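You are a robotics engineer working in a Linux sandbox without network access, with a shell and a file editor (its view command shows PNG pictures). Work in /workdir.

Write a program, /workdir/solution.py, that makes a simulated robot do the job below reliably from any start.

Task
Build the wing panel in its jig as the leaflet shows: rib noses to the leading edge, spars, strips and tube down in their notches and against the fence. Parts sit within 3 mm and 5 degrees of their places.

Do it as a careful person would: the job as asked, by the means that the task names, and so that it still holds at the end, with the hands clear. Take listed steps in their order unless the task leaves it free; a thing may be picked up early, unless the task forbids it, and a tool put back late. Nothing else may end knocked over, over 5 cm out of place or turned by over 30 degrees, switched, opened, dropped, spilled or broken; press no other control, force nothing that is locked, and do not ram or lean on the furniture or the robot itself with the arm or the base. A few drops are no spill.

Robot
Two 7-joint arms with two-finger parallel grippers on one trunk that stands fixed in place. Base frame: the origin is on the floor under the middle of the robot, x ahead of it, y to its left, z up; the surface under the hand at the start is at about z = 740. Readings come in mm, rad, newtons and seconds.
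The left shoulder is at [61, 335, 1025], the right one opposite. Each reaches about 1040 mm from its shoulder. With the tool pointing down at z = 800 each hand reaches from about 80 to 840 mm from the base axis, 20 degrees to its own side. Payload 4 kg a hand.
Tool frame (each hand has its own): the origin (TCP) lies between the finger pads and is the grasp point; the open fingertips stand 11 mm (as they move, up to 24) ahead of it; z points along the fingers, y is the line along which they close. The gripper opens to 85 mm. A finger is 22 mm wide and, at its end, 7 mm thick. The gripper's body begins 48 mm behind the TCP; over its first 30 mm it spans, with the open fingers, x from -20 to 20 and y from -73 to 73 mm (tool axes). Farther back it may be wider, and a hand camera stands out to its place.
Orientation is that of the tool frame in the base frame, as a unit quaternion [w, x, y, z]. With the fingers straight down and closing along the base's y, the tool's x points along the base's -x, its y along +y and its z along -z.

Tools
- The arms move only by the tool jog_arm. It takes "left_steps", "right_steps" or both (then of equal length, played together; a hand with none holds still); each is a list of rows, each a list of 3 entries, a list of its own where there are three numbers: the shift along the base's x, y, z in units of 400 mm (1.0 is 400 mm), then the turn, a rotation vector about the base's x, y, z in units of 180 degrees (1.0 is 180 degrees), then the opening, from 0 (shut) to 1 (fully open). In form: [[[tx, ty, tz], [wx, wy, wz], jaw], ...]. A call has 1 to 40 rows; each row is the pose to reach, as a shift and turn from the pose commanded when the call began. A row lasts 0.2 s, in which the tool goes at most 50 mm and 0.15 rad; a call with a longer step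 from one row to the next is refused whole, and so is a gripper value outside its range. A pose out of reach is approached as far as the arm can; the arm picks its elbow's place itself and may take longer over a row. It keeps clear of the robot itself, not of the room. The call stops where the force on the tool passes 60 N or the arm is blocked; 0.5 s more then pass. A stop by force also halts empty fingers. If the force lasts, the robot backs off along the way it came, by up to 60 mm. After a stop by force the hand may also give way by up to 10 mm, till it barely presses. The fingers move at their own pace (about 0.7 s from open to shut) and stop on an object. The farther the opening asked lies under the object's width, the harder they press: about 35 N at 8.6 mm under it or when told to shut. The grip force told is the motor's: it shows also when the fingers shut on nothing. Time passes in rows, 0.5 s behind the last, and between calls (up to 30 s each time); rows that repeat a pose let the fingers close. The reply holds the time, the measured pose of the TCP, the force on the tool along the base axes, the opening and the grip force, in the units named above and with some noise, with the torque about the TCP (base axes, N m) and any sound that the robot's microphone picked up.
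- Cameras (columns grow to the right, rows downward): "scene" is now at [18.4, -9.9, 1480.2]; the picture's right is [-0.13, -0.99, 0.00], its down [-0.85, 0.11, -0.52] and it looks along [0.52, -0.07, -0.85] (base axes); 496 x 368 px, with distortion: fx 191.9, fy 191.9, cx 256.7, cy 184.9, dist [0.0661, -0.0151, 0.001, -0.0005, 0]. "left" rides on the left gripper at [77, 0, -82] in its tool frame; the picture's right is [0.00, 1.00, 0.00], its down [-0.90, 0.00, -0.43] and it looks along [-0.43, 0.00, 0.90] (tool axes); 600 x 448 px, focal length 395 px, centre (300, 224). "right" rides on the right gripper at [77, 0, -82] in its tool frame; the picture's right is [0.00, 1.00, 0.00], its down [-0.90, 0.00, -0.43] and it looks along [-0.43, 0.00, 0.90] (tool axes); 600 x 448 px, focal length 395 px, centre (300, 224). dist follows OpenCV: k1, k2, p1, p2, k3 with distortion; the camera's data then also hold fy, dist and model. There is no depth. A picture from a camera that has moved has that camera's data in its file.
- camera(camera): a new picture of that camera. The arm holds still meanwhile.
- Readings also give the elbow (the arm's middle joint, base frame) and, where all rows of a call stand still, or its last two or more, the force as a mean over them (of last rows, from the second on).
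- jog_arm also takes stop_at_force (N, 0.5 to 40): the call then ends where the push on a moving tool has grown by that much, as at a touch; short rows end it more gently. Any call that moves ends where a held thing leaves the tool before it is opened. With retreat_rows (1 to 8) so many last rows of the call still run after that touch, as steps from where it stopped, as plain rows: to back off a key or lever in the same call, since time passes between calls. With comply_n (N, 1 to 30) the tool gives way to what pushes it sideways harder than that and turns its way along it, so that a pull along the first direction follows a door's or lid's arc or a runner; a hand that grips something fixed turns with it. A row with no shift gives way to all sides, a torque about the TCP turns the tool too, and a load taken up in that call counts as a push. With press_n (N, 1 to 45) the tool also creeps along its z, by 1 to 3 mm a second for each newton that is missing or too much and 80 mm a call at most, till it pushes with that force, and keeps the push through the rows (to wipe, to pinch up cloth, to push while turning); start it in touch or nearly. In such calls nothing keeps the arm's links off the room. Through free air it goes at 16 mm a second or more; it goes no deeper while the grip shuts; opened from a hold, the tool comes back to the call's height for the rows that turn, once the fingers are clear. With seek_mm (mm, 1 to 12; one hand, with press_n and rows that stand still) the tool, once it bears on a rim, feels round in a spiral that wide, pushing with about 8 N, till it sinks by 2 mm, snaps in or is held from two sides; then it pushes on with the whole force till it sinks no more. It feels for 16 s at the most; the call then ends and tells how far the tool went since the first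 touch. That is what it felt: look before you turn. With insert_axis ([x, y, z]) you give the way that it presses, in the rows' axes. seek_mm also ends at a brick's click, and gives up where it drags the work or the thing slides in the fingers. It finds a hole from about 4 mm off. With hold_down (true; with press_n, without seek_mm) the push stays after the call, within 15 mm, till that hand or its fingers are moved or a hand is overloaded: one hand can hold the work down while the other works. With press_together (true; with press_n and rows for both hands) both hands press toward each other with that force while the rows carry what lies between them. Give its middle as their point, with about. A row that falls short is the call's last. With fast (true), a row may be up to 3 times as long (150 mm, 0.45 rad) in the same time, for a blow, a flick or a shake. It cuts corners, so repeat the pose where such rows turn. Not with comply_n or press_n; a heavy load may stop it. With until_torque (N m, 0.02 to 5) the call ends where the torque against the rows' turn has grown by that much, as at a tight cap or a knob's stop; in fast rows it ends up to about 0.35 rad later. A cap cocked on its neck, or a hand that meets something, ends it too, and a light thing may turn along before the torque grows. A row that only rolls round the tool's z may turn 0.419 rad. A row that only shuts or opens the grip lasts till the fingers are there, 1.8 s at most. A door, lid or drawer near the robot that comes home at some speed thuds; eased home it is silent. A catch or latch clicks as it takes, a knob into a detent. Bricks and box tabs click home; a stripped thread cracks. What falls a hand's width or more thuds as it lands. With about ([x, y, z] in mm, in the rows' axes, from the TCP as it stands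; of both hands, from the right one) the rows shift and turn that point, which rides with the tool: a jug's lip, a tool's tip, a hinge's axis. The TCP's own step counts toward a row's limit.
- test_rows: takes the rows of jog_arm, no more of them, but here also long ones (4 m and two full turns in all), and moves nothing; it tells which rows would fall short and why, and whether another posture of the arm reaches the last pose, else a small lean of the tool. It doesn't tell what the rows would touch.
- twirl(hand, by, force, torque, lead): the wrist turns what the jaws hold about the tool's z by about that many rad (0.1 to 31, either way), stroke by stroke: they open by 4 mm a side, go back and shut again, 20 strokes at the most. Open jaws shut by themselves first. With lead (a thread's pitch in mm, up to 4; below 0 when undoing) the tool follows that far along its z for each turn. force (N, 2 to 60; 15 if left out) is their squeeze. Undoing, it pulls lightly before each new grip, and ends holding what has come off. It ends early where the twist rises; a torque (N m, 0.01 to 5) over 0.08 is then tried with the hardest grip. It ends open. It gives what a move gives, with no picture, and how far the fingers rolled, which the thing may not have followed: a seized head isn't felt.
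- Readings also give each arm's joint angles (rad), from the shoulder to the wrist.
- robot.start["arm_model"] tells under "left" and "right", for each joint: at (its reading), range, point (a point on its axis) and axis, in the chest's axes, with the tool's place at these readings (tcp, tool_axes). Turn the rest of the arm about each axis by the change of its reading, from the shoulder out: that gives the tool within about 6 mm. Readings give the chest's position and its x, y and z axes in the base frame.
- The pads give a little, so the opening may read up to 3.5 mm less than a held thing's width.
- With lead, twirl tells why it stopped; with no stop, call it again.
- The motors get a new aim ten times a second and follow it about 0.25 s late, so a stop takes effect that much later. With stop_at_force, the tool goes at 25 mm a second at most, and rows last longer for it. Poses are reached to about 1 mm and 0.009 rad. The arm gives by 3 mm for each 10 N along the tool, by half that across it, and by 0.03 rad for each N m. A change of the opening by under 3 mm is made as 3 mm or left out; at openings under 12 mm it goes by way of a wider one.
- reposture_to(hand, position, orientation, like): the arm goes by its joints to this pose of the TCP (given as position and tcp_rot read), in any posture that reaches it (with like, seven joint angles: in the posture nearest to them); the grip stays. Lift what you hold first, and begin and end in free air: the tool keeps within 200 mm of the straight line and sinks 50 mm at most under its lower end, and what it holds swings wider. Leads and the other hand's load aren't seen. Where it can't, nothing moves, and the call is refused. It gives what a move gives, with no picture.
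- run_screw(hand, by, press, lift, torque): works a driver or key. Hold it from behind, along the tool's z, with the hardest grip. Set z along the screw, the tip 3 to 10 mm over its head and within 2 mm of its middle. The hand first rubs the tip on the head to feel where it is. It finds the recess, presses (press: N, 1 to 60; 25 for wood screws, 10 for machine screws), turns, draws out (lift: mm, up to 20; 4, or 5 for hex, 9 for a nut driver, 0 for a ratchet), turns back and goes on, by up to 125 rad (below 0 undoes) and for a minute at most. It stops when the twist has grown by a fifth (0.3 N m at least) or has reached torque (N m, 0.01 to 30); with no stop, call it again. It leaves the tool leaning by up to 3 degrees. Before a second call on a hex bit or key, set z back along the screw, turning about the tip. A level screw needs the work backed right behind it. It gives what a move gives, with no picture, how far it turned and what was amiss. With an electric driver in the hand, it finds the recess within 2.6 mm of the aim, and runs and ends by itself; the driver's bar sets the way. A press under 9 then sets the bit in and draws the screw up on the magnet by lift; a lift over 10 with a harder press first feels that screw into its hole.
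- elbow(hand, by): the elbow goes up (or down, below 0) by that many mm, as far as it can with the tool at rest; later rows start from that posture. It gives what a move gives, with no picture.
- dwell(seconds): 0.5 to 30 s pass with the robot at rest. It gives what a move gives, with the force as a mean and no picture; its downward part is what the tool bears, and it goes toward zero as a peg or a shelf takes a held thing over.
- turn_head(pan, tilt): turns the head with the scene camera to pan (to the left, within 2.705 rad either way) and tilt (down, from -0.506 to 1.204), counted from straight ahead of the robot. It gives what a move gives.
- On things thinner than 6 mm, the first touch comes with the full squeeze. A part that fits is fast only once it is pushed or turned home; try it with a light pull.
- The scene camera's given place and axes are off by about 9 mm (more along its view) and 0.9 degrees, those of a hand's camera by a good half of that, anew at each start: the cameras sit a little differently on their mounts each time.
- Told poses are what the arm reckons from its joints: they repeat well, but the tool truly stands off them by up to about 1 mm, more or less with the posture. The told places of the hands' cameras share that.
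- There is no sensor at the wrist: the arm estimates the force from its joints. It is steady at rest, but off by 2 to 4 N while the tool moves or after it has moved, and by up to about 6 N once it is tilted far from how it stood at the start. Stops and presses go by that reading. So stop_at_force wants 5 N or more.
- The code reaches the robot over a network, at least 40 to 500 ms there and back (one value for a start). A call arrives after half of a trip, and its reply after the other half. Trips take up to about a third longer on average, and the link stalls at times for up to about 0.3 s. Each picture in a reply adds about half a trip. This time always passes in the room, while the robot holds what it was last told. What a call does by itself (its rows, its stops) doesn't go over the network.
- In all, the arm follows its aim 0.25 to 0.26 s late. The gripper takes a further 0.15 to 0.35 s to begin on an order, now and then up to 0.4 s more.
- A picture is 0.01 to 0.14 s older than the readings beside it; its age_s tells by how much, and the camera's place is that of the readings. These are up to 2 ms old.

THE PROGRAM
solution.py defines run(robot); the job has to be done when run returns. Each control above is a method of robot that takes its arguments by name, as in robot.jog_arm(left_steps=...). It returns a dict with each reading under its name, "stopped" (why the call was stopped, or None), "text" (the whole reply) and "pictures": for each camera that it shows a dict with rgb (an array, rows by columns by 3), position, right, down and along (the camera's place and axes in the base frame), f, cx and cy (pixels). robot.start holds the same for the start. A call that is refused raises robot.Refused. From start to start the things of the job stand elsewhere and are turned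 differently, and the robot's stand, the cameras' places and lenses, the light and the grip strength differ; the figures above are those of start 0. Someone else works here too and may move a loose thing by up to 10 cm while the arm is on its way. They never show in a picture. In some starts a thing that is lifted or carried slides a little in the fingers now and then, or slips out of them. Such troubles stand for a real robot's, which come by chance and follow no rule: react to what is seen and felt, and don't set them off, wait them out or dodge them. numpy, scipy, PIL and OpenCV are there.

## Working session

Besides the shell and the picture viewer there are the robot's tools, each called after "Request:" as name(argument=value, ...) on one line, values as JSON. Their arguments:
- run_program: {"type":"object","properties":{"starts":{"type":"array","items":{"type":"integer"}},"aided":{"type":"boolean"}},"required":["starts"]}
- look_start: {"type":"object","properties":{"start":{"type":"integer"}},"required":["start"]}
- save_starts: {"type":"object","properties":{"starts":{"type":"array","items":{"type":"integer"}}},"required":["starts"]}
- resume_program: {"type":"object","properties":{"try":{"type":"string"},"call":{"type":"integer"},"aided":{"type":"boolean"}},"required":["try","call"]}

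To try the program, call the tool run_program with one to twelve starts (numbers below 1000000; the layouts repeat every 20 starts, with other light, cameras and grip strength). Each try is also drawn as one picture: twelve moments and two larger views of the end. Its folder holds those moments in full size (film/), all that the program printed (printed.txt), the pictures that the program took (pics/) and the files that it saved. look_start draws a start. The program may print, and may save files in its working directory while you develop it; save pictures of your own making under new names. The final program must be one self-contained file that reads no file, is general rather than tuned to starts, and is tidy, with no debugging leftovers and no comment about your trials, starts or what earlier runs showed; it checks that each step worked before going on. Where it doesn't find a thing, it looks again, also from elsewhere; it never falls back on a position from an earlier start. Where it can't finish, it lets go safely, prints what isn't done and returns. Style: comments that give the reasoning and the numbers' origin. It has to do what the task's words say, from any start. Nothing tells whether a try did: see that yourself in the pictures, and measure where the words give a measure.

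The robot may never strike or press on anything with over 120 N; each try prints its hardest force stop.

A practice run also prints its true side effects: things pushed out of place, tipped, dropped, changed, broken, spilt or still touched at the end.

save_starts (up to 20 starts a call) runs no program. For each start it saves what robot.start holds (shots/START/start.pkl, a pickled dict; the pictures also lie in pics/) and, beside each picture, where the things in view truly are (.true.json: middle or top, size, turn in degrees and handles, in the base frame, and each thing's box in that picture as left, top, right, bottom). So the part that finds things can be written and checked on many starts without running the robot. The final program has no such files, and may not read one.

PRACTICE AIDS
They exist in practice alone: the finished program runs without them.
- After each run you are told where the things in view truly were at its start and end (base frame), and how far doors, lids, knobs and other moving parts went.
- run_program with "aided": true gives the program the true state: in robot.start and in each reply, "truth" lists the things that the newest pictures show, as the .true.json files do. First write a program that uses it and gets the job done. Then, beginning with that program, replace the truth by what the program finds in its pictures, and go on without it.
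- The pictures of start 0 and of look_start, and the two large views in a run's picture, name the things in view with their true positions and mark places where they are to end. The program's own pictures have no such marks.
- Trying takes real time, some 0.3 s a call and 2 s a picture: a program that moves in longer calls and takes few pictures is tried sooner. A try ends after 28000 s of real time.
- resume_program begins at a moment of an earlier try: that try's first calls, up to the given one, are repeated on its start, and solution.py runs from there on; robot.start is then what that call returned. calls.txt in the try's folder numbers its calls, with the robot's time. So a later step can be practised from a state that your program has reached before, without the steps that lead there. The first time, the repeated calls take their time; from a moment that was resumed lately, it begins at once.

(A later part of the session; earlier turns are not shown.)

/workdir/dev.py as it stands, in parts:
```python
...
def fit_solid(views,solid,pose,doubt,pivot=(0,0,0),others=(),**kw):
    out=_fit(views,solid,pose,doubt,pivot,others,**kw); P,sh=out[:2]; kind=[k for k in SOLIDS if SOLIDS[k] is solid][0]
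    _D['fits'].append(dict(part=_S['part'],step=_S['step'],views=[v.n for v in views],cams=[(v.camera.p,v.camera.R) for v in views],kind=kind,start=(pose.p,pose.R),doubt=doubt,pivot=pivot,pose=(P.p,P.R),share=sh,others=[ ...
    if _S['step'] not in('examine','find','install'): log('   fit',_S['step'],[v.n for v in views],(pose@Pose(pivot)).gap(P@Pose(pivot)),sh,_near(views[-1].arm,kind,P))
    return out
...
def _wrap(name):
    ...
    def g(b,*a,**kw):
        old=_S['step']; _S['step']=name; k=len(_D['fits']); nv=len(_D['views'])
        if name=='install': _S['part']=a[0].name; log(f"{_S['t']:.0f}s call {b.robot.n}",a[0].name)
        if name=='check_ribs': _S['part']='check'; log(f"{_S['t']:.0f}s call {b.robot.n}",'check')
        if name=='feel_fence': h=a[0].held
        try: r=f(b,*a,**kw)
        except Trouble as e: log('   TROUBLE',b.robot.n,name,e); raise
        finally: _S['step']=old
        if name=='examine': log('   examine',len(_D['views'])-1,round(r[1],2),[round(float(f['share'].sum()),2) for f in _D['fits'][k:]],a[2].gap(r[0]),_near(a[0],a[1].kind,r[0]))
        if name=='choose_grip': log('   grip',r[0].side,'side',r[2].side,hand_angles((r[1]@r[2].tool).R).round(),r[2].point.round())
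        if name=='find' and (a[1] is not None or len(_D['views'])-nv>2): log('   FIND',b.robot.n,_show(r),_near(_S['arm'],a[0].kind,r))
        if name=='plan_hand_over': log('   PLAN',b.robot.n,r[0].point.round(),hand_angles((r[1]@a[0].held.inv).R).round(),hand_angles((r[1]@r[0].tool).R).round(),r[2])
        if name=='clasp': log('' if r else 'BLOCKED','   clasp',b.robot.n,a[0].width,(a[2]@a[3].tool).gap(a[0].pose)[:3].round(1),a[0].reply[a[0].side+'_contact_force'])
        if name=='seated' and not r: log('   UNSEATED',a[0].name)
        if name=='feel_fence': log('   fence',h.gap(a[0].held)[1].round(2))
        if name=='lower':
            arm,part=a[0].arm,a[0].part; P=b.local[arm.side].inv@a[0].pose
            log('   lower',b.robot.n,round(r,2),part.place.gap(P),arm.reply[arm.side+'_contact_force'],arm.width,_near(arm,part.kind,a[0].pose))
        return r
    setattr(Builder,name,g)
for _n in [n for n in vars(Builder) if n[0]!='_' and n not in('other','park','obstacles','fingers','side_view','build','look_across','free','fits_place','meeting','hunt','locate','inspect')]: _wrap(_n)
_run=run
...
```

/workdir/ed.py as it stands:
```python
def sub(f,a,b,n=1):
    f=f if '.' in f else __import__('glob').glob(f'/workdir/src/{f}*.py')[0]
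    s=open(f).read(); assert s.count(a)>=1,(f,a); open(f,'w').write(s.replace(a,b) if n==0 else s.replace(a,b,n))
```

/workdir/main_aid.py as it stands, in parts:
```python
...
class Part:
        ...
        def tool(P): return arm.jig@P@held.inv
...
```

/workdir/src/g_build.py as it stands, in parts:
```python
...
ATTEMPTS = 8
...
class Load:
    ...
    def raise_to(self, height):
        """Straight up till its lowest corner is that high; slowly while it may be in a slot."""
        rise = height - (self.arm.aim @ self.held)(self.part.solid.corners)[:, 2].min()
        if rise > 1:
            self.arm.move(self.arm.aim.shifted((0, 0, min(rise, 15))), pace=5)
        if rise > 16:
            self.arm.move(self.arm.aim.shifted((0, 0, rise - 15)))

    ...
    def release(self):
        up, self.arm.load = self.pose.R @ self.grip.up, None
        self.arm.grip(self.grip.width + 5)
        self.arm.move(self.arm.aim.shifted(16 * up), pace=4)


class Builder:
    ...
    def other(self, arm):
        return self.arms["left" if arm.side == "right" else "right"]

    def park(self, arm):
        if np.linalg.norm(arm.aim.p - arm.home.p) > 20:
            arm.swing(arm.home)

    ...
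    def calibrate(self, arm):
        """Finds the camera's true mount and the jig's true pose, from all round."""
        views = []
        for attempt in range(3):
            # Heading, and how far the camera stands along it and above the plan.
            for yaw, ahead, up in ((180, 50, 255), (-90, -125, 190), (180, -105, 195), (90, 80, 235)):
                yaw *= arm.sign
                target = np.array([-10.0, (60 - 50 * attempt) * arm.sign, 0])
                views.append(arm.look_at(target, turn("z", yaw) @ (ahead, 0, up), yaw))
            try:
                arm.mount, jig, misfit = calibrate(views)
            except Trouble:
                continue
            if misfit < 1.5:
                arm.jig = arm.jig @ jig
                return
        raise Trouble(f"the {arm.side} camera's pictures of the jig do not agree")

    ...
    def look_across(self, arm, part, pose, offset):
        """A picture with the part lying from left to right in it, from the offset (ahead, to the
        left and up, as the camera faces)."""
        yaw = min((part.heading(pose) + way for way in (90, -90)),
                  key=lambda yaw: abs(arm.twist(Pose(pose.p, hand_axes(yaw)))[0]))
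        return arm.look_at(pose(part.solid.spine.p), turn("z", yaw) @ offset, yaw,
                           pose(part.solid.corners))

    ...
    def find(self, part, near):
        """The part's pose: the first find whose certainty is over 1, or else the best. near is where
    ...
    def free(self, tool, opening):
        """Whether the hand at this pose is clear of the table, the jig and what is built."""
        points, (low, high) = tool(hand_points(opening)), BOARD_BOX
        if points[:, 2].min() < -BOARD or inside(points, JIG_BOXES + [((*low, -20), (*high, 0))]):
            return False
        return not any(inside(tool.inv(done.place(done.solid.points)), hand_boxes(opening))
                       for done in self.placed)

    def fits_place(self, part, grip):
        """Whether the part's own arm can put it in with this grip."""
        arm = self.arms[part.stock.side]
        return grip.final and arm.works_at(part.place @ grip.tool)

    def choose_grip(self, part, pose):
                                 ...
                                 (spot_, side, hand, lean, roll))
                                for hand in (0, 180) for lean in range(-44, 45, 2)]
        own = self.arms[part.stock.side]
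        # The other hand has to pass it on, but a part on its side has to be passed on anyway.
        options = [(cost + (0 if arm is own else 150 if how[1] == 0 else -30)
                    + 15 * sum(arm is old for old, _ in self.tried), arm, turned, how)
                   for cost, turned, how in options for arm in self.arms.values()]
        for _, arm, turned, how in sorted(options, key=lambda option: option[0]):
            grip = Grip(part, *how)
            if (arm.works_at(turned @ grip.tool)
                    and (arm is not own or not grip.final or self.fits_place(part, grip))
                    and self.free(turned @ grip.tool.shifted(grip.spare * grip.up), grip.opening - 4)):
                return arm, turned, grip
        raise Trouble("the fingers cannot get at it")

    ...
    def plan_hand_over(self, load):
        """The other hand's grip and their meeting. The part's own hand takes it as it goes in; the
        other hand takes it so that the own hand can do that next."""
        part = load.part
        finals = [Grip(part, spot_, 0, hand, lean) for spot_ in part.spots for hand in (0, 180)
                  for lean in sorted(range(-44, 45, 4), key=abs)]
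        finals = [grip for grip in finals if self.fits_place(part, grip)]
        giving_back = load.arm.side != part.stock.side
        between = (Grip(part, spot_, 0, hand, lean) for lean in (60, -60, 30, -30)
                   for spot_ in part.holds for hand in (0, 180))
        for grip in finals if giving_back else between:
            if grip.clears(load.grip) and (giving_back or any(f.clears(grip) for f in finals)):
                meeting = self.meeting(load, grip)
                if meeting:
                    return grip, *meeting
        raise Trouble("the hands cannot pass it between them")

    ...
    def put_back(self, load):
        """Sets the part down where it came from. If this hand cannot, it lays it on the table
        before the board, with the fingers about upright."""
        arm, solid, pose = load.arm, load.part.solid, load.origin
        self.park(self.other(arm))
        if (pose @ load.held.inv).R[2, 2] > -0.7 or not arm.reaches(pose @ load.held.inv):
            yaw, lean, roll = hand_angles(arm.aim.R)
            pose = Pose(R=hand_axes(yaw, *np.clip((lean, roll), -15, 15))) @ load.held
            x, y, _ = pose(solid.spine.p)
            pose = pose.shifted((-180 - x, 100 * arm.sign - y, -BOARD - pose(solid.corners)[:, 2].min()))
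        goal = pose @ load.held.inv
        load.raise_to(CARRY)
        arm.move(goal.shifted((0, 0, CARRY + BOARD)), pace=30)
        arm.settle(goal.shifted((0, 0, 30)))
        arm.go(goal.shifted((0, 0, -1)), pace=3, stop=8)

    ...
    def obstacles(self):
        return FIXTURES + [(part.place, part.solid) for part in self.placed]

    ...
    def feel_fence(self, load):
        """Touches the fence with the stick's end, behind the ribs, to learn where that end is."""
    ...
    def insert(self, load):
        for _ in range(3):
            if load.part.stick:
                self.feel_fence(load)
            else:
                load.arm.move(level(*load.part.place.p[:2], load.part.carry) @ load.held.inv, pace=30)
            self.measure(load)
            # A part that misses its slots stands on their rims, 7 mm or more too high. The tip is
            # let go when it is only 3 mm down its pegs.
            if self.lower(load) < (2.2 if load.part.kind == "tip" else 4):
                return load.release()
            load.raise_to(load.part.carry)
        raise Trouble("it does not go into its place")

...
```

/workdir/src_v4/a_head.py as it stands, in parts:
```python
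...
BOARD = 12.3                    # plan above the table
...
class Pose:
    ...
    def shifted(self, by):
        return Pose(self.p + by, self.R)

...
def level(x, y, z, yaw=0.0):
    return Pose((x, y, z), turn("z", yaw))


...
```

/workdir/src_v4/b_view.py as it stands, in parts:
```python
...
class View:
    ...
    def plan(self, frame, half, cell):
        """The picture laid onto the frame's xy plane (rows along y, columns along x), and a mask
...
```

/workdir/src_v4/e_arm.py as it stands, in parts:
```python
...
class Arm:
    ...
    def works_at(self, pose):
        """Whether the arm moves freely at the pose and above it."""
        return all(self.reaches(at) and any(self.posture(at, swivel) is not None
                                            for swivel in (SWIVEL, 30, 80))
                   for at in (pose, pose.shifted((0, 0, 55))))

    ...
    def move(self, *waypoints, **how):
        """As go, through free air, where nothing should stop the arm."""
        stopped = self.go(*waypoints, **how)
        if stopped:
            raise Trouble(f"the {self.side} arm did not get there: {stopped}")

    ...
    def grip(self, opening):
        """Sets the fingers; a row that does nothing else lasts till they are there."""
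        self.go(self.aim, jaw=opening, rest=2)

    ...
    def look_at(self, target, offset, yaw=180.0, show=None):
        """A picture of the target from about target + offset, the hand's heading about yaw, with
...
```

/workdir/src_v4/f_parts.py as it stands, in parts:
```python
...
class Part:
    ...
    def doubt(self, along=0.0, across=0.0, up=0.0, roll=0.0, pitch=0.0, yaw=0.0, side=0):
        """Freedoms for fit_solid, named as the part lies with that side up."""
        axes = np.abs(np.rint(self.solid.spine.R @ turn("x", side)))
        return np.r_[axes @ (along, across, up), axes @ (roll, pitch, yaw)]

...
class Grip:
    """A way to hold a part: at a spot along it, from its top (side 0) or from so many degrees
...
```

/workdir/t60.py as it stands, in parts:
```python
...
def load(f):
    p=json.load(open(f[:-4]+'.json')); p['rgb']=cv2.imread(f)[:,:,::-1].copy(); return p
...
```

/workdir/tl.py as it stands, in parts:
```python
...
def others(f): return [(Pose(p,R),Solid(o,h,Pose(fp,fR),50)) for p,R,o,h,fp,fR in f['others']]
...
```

```bash
cd /workdir && python - <<'E'
from ed import sub
sub('g_','''    def inspect(self, arm, part, rough, known, points):
        """Looks from four sides at what may be a fallen part. Yields (certainty, pose) if it is."""
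        solid, distance = part.solid, 290 if part.stick else 240
        self.park(self.other(arm))
        views = [self.look_across(arm, part, rough, distance * np.array(way)) for way in
                 ((-0.5, 0, 0.87), (-0.1, 0.4, 0.91), (0.35, 0, 0.94), (-0.1, -0.4, 0.91))]
''','''    def look_round(self, arm, part, pose):
        """Pictures of the part from four sides, by the other hand if it lies well on that side."""
        if arm.jig(pose.p)[1] * arm.sign < -100:
            arm = self.other(arm)
        self.park(self.other(arm))
        distance = 290 if part.stick else 240
        return [self.look_across(arm, part, pose, distance * np.array(way)) for way in
                ((-0.5, 0, 0.87), (-0.1, 0.4, 0.91), (0.35, 0, 0.94), (-0.1, -0.4, 0.91))]

    def inspect(self, arm, part, rough, known, points):
        """Looks closely at what may be a fallen part. Yields (certainty, pose) if it is one."""
        solid, views = part.solid, self.look_round(arm, part, rough)
''')
sub('g_','''            beyond = arm.jig(pose.p)[1] * arm.sign < -100
            with suppress(Trouble):
                yield from self.inspect(self.other(arm) if beyond else arm, part, pose, known, points)''',
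'''            with suppress(Trouble):
                yield from self.inspect(arm, part, pose, known, points)''')
sub('g_','''        return (clear[int(part.rib)] > 0.4 and abs(pose.p[2] - part.place.p[2]) < 2.3
                and part.distance(pose, part.place) < 3.5)
''','''        return (clear[int(part.rib)] > 0.4 and abs(pose.p[2] - part.place.p[2]) < 2.3
                and part.distance(pose, part.place) < 3.5)

    def misplacement(self, part):
        """How far from its place the part lies, by a look from all round; infinite if it does not
        show there. One view alone takes a millimetre sideways for two in height."""
        with suppress(Trouble):
            views = self.look_round(self.arms[part.stock.side], part, part.place)
            pose, clear = fit_solid(views, part.solid, part.place, part.doubt(3, 2, 3, 4, 0.5, 0.3),
                                    part.solid.spine.p, self.obstacles())
            if clear[0] > 0.42 and clear[1] > 0.33:
                return part.distance(pose, part.place)
        return np.inf
''')
sub('g_','''        leeway = 2.0
        for _ in range(ATTEMPTS):
            try:
                near = self.find(part, near)
                # The first look may have been a poor one, or it may have fallen into its place.
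                # A hunt is up to 1.5 mm off, so one that stays near the limit gets the benefit.
                off = part.distance(near, part.place)
                if off < leeway:
                    return
                leeway += 0.75 * (off < 4)
''','''        leeway = 2.3
        for _ in range(ATTEMPTS):
            try:
                # The look from the side may have been a poor one, or it has fallen into its place.
                over_place = near and np.linalg.norm((near.p - part.place.p)[:2]) < 30
                if over_place and self.misplacement(part) < leeway:
                    return
                near = self.find(part, near)
                off = part.distance(near, part.place)
                if off < leeway:
                    return
                # These looks are up to 1.5 mm off, so one that stays near the limit gets the benefit.
                leeway += 0.4 * (off < 4)
''')
E
sed -i "s/'look_across','free'/'look_across','look_round','free'/; s/        if name=='seated' and not r: log('   UNSEATED',a\[0\].name)/&\n        if name=='misplacement': log('   MISPLACED',round(r,1))/" dev.py; grep -n "MISPL\|look_round" dev.py | cut -c1-120; awk '/s call/{p=($0~/rib 6/)} p' runs/028_start156/log.txt | grep -v "fit\|jig" | cut -c1-170 | head -40;  awk '/s call/{p=($0~/rib 9/)} p' runs/028_start149/log.txt | grep -v "fit\|jig" | cut -c1-170 | head -30
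```

```text
89:        if name=='misplacement': log('   MISPLACED',round(r,1))
96:for _n in [n for n in vars(Builder) if n[0]!='_' and n not in('other','park','obstacles','fingers','side_view','build
571s call 268 rib 6
   spot 58 balsa [(0.51, -16, -434, -1), (0.44, -16, -480, -1), (0.41, -16, -342, -1), (0.39, -16, -366, -1), (0.16, -98, -474, -9), (0.14, -180, -466, -1)]
   examine 59 1.34 [1.34, 0.73, 0.67, 0.6, 0.55, 0.67] [ 3.61 -0.46  0.    0.    0.    0.03] T[ 0.1  0.7 -0.2] y-0 t0
   grip right side 0 [179.  -0.   0.] [13.  0. 23.]
    clasp 280 3.2 [-0.1  0.2  0.1] [-0.5, -0.3, -1.0]
    STOP 282 install the held thing left the tool; the comman
PRINT rib 6: it slipped out of the fingers
   strays 61 10 [(0.38, [-25, 256, 7, -167, -13, -60], 'T[ 27.   97.5 178.9] y167 t0'), (0.38, [-42, 232, 23, 19, 17, 48], 'T[ -21.8 -134.6  127.2] y-19 t0')]
   refine 64 0.37 [-89, -361, -1, 89, 1, 31] T[ -2.5 -56.   40.3] y-90 t0
   inspect 0.67 [-89, -359, -1, 89, 0, 31] T[ -4.6 -56.6  40.1] y-90 t0
   refine 68 0.37 [-89, -370, -1, -91, 0, -31] T[-6.3 56.  40.5] y90 t0
   inspect 0.68 [-90, -376, -1, -91, 0, -30] T[-13.   56.7  40.1] y90 t0
   refine 72 0.37 [-16, -281, -3, -1, 0, 56] T[  4.4 -17.2  47.5] y0 t0
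   inspect 0.45 [-15, -281, -2, -1, 0, 53] T[  3.7 -21.6  45.8] y0 t0
   spot 76 balsa [(0.52, -16, -434, -1), (0.5, -16, -480, -1), (0.39, -16, -366, -1), (0.33, -16, -342, -1), (0.13, -98, -474, -9), (0.12, -180, -478, 1)]
   examine 77 1.39 [1.39, 0.74, 0.63, 0.49, 0.46, 0.64] [2.94 0.69 0.   0.   0.   0.06] T[-0.3  0.5 -0.2] y-0 t0
   FIND 337 [-13, -365, 3, -1, 0, 0] T[-0.3  0.5 -0.2] y-0 t0
   grip right side 0 [179.  -0.   0.] [13.  0. 23.]
    clasp 343 2.8 [-0.2  0.1 -0.4] [1.4, -1.7, 0.1]
   lower 353 0.02 [-0.4   0.53  0.02  0.    0.31  0.13] [-1.3, -0.1, 3.2] 2.8 T[ 0.2 -0.1 -1.2] y-0 t0
728s call 362 rib 9
   spot 76 balsa [(0.47, -112, -458, -13), (0.25, -74, -272, -13), (0.22, -174, -472, -11), (0.21, -180, -480, 1), (0.16, -76, -280, -3), (0.16, -76, -308, -45)]
   examine 77 1.12 [1.12, 0.69, 0.68, 0.53, 0.57, 0.6] [-2.35  0.78  0.    0.    0.    0.17] T[ 0.   0.4 -0.4] y-0 t0
   grip right side 0 [167.  -0.   0.] [13.  0. 23.]
    clasp 374 2.7 [0.6 0.2 0.3] [0.4, 0.2, -0.6]
    STOP 375 install the held thing left the tool; the comman
PRINT rib 9: it slipped out of the fingers
   strays 79 10 [(0.47, [-36, 233, 5, -173, -12, -57], 'T[ -9.3  91.3 160.6] y173 t0'), (0.47, [-163, -325, 0, -103, 0, -11], 'T[117.7  71.5  15.6] y90 t0')]
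   refine 82 0.43 [-24, -376, -2, -103, 0, 32] T[ 98.9 -49.5  40.4] y90 t0
   inspect 0.4 [-23, -375, -2, -103, 0, 40] T[ 99.5 -43.1  46. ] y90 t0
   refine 86 0.44 [-162, -320, -2, -103, 0, -30] T[121.8  56.7  40.5] y90 t0
   inspect 0.46 [-162, -318, -2, -103, 0, -37] T[125.   50.4  46.5] y90 t0
   refine 90 0.44 [-165, -335, -2, -103, 0, -29] T[106.8  57.8  39.5] y90 t0
   inspect 0.61 [-166, -335, -2, -103, 0, -29] T[106.7  57.7  39. ] y90 t0
   spot 94 balsa [(0.43, -112, -458, -13), (0.29, -76, -272, -15), (0.29, -174, -472, -11), (0.26, 22, -212, 1), (0.23, -178, -480, 1), (0.19, -80, -280, -3)]
   examine 95 1.19 [1.19, 0.74, 0.65, 0.59, 0.52, 0.58] [-3.12  0.49  0.    0.    0.    0.5 ] T[-0.2  0.5 -0.4] y-0 t0
   FIND 430 [-115, -457, 3, -13, 0, 0] T[-0.2  0.5 -0.4] y-0 t0
   grip right side 0 [167.  -0.   0.] [13.  0. 23.]
    clasp 436 2.7 [ 0.   0.5 -0.4] [0.8, 1.2, 0.0]
    STOP 446 lower the force on the tool changed by as much
   lower 446 0.51 [-0.04 -0.65  0.51  0.   -0.14  0.12] [-0.4, -1.5, 1.7] 2.7 T[ 0.2  0.3 -0.4] y0 t0
```

```bash
cd /workdir; awk 'length>100 {print FILENAME":"FNR": "$0}' src/*.py; cat mk.sh; sed -n 1,45p src/a_head.py
```

```text
src/c_solid.py:95:     bottom = [(75, 0), (32.3, 0), (31.3, 1), (31.3, 8.2), (22.7, 8.2), (22.7, 1), (21.7, 0), (-75, 0)]
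src/d_find.py:54:     """Whether a rib at this pose is of the other sort; in shape they differ by one notch only. Shaded
src/d_stray.py:102:                 a, b = np.moveaxis(view.camera.p + rays * (heights - view.camera.p[2]) / rays[:, 2:],
src/f_parts.py:64:         return any((pose @ same).R[2, 2] > 0.96 and abs((pose @ same).p[2] - self.stock.middle[2]) < 3
src/g_build.py:87:             for yaw, ahead, up in ((180, 50, 255), (-90, -125, 190), (180, -105, 195), (90, 80, 235)):
src/g_build.py:190:         # An edge of the rack or the board looks like a part's long side, but has no ends or notches.
src/g_build.py:211:         """The part's pose: the first find whose certainty is over 1, or else the best. near is where
src/g_build.py:275:                     and self.free(turned @ grip.tool.shifted(grip.spare * grip.up), grip.opening - 4)):
src/g_build.py:441:             pose = pose.shifted((-180 - x, 100 * arm.sign - y, -BOARD - pose(solid.corners)[:, 2].min()))
src/g_build.py:476:         view = arm.look_at(pose((*short, 8)), np.array(offset, float), yaw, pose(part.solid.corners))
src/g_build.py:547:             pose, _ = fit_solid([side, own], part.solid, pose, part.doubt(2, 1, 3, 0, 2, 1), point, others)
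src/g_build.py:590:                 load.arm.move(level(*load.part.place.p[:2], load.part.carry) @ load.held.inv, pace=30)
src/g_build.py:638:                 # These looks are up to 1.5 mm off, so one that stays near the limit gets the benefit.
#!/bin/bash
# usage: mk.sh main.py
cat src/[a-y]_*.py "$1" > solution.py
"""Builds the wing panel in its jig, in the order of the leaflet."""
from contextlib import suppress
from itertools import chain

import cv2
import numpy as np
from scipy.ndimage import gaussian_filter1d, map_coordinates, maximum_filter
from scipy.optimize import least_squares
from scipy.spatial import cKDTree
from scipy.spatial.transform import Rotation

# ---------------------------------------------------------------------------------------------
# The kit (mm). All sizes were measured from close pictures of the jig and the parts.
# Jig frame: origin on the printed plan under the middle of the fifth rib, X toward the leading
# edge, Y toward the fence, Z up.
# ---------------------------------------------------------------------------------------------
BOARD = 12.3                    # plan above the table
BOARD_BOX = (-122.0, -208.0), (110.0, 184.0)
BED = 9.7                       # floor of the comb slots, the saddles and the tip's pads
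FENCE_Y, FENCE_TOP = 166.5, 39.7
BAY = 40.0                      # from rib to rib
STATIONS = 160.0 - BAY * np.arange(9)
COMBS = (-55.0, 47.0)
# The printed lines: one under each rib, and six along the span.
PLAN_RIBS = STATIONS + [0.07, 0.13, 0.10, 0.12, 0.10, -0.14, -0.20, -0.26, 0.07]
PLAN_SPANS = (86.8, 75.05, 31.05, 22.8, -75.3, -100.3)
# Boxes (low corner, high corner) round all that stands on the plan.
JIG_BOXES = ([((x - 5, -166, -1), (x + 5, 167, 18.7)) for x in COMBS]
             + [((-102, FENCE_Y, -1), (92, 176.5, FENCE_TOP))]
             + [((a, y - 7, -1), (b, y + 7, 15.8))
                for y in (-100, 100) for a, b in ((18.5, 35.5), (71, 92), (-105, -71))]
             + [((x - 11, -192.5, -1), (x + 11, -170.5, BED)) for x in (-48, 42)])

# ---------------------------------------------------------------------------------------------
# The robot.
# ---------------------------------------------------------------------------------------------
TABLE_GUESS = 740.0             # from the task; the true height comes from the jig
FINGERTIP = 24.0                # ahead of the TCP with the fingers nearly shut
WRIST = 309.5                   # wrist centre behind the TCP, from the arm model
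FLYING = 100.0                  # TCP above the plan: the fingertips clear the fence by 35
REACH = 718.0                   # the wrist reaches 735 from the shoulder; keep the elbow bent


class Trouble(Exception):
    """A step that did not work out."""
```

```bash
cd /workdir && sed -n 98,105p src/d_stray.py && python - <<'E'
from ed import sub
sub('c_','''    bottom = [(75, 0), (32.3, 0), (31.3, 1), (31.3, 8.2), (22.7, 8.2), (22.7, 1), (21.7, 0), (-75, 0)]
    return sorted(top) + bottom''','''    return sorted(top) + [(75, 0), (32.3, 0), (31.3, 1), (31.3, 8.2), (22.7, 8.2), (22.7, 1),
                          (21.7, 0), (-75, 0)]''')
sub('d_f','''    """Whether a rib at this pose is of the other sort; in shape they differ by one notch only. Shaded
    balsa looks like plywood, but its top stays lit, and plywood is nowhere as pale."""''','''    """Whether a rib at this pose is of the other sort; in shape they differ by one notch only.
    Shaded balsa looks like plywood, but its top stays lit, and plywood is nowhere as pale."""''')
sub('f_','''        return any((pose @ same).R[2, 2] > 0.96 and abs((pose @ same).p[2] - self.stock.middle[2]) < 3
                   for same in self.symmetries)''','''        return any(at.R[2, 2] > 0.96 and abs(at.p[2] - self.stock.middle[2]) < 3
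                   for at in (pose @ same for same in self.symmetries))''')
sub('g_','''        views = []
        for attempt in range(3):
            # Heading, and how far the camera stands along it and above the plan.
            for yaw, ahead, up in ((180, 50, 255), (-90, -125, 190), (180, -105, 195), (90, 80, 235)):''','''        # Heading, and how far the camera stands along it and above the plan.
        stands = (180, 50, 255), (-90, -125, 190), (180, -105, 195), (90, 80, 235)
        views = []
        for attempt in range(3):
            for yaw, ahead, up in stands:''')
sub('g_','''        # An edge of the rack or the board looks like a part's long side, but has no ends or notches.''','''        # An edge of the rack or the board looks like a part's side, but has no ends or notches.''')
sub('g_','''        """The part's pose: the first find whose certainty is over 1, or else the best. near is where
        it was last, if it has been touched or has fallen. A find that could not be picked up before
        comes after the others."""''','''        """The part's pose: the first find whose certainty is over 1, or else the best. near is
        where it was last, if it has been touched or has fallen. A find that could not be picked up
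        before comes after the others."""''')
sub('g_','''            grip = Grip(part, *how)
            if (arm.works_at(turned @ grip.tool)
                    and (arm is not own or not grip.final or self.fits_place(part, grip))
                    and self.free(turned @ grip.tool.shifted(grip.spare * grip.up), grip.opening - 4)):''','''            grip = Grip(part, *how)
            shallow = turned @ grip.tool.shifted(grip.spare * grip.up)
            if (arm.works_at(turned @ grip.tool)
                    and (arm is not own or not grip.final or self.fits_place(part, grip))
                    and self.free(shallow, grip.opening - 4)):''')
sub('g_','''            x, y, _ = pose(solid.spine.p)
            pose = pose.shifted((-180 - x, 100 * arm.sign - y, -BOARD - pose(solid.corners)[:, 2].min()))''','''            (x, y, _), lowest = pose(solid.spine.p), pose(solid.corners)[:, 2].min()
            pose = pose.shifted((-180 - x, 100 * arm.sign - y, -BOARD - lowest))''')
sub('g_','''        view = arm.look_at(pose((*short, 8)), np.array(offset, float), yaw, pose(part.solid.corners))''','''        view = arm.look_at(pose((*short, 8)), np.array(offset, float), yaw,
                           pose(part.solid.corners))''')
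sub('g_','''            pose, _ = fit_solid([side, own], part.solid, pose, part.doubt(2, 1, 3, 0, 2, 1), point, others)''','''            doubt = part.doubt(along=2, across=1, up=3, pitch=2, yaw=1)
            pose, _ = fit_solid([side, own], part.solid, pose, doubt, point, others)''')
sub('g_','''        for _ in range(3):
            if load.part.stick:
                self.feel_fence(load)
            else:
                load.arm.move(level(*load.part.place.p[:2], load.part.carry) @ load.held.inv, pace=30)''','''        part = load.part
        for _ in range(3):
            if part.stick:
                self.feel_fence(load)
            else:
                load.arm.move(level(*part.place.p[:2], part.carry) @ load.held.inv, pace=30)''')
sub('g_','''(2.2 if load.part.kind == "tip" else 4):
                return load.release()
            load.raise_to(load.part.carry)''','''(2.2 if part.kind == "tip" else 4):
                return load.release()
            load.raise_to(part.carry)''')
sub('g_','''                # These looks are up to 1.5 mm off, so one that stays near the limit gets the benefit.''','''                # These looks are up to 1.5 mm off, so a part that stays near the limit will do.''')
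E
cat src/d_stray.py | sed -n 1,190p | grep -n "#\|\"\"\"" | cut -c1-140 | head -50
```

```text
                length = np.linalg.norm(uv[1] - uv[0])
                rays = view.rays(uv)
                if length < 12 or clue.along(*(view.camera.p + rays[:, None]))[0] < 0.3:
                    continue
                a, b = np.moveaxis(view.camera.p + rays * (heights - view.camera.p[2]) / rays[:, 2:],
                                   1, 0)
                lying = np.abs(b - a)[:, 2] < 0.6 * np.linalg.norm(b - a, axis=1)
                a, b = a[lying], b[lying]
3:# ---------------------------------------------------------------------------------------------
4:# Finding a part that has fallen and may lie anyhow, from several views.
5:# ---------------------------------------------------------------------------------------------
7:    """How surely each pixel differs from an earlier picture from nearly the same place."""
14:    # What a shift by a pixel explains is no change.
20:    """Where a view shows the outline of something that has a kind's colour, is none of the known
22:    directions that the outline may face."""
39:        # What cannot be seen speaks neither for nor against a part.
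53:        """The maps' cells for outlines at points that face along normals (in the camera's axes)."""
64:        """The mean clue on the lines from the points a to the points b, on their better side."""
70:        """The mean clue on the solid's outline, for many poses (axes R, origins p) at once."""
74:        # The outline runs where one face turns toward the eye and the other away.
85:    """Straight edges of the right colour in space, as pairs of ends: each one that a view shows
87:    points are left out."""
93:        # Wood stands out from the mat in red, and from the plan in blue.
119:    """The mean clue over all views. No part lies in the table, and one that falls so short a way
120:    seldom turns over."""
127:    """The best of the poses shifted and turned from this one in the axes of the solid's spine, as
128:    (score, pose)."""
137:    """The nearest peak of the score, by random steps that get smaller."""
149:    """Turns about x by any angle, half of them also end for end."""
155:    """The finds best first, without those that lie at a better one or among the known points."""
165:    """Solids in any pose, as (score, pose), best first."""
167:    # Lay a point of one of the solid's long edges on each edge found, at any roll about it.
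184:    """The best pose about this one, rolled and turned end for end as it may be."""
```

```bash
cd /workdir && awk 'length>100 {print FILENAME": "FNR}' src/*.py; sed -n 92,112p src/d_stray.py; cat mk.sh; wc -l src/*.py
```

```text
src/d_stray.py: 102
        view = clue.view
        # Wood stands out from the mat in red, and from the plan in blue.
        for channel in (0, 2):
            segments = cv2.createLineSegmentDetector().detect(
                np.ascontiguousarray(view.rgb[..., channel], np.uint8))[0]
            for uv in () if segments is None else segments.reshape(-1, 2, 2):
                length = np.linalg.norm(uv[1] - uv[0])
                rays = view.rays(uv)
                if length < 12 or clue.along(*(view.camera.p + rays[:, None]))[0] < 0.3:
                    continue
                a, b = np.moveaxis(view.camera.p + rays * (heights - view.camera.p[2]) / rays[:, 2:],
                                   1, 0)
                lying = np.abs(b - a)[:, 2] < 0.6 * np.linalg.norm(b - a, axis=1)
                a, b = a[lying], b[lying]
                score = np.mean([other.along(a, b) for other in clues], 0)
                best = score.argmax()
                found.append((score[best] + 0.1 * np.log(length), a[best], b[best]))
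    edges, known = [], cKDTree(known)
    for _, a, b in sorted(found, key=lambda edge: -edge[0]):
        if len(edges) < count and known.query(np.linspace(a, b, 5))[0].max() > 3 and all(
                np.linalg.norm(np.cross([a - c, b - c], d - c), axis=1).max()
#!/bin/bash
# usage: mk.sh main.py
cat src/[a-y]_*.py "$1" > solution.py
   104 src/a_head.py
   287 src/b_view.py
   217 src/c_solid.py
   105 src/d_find.py
   188 src/d_stray.py
   256 src/e_arm.py
   124 src/f_parts.py
   687 src/g_build.py
  1968 total
```

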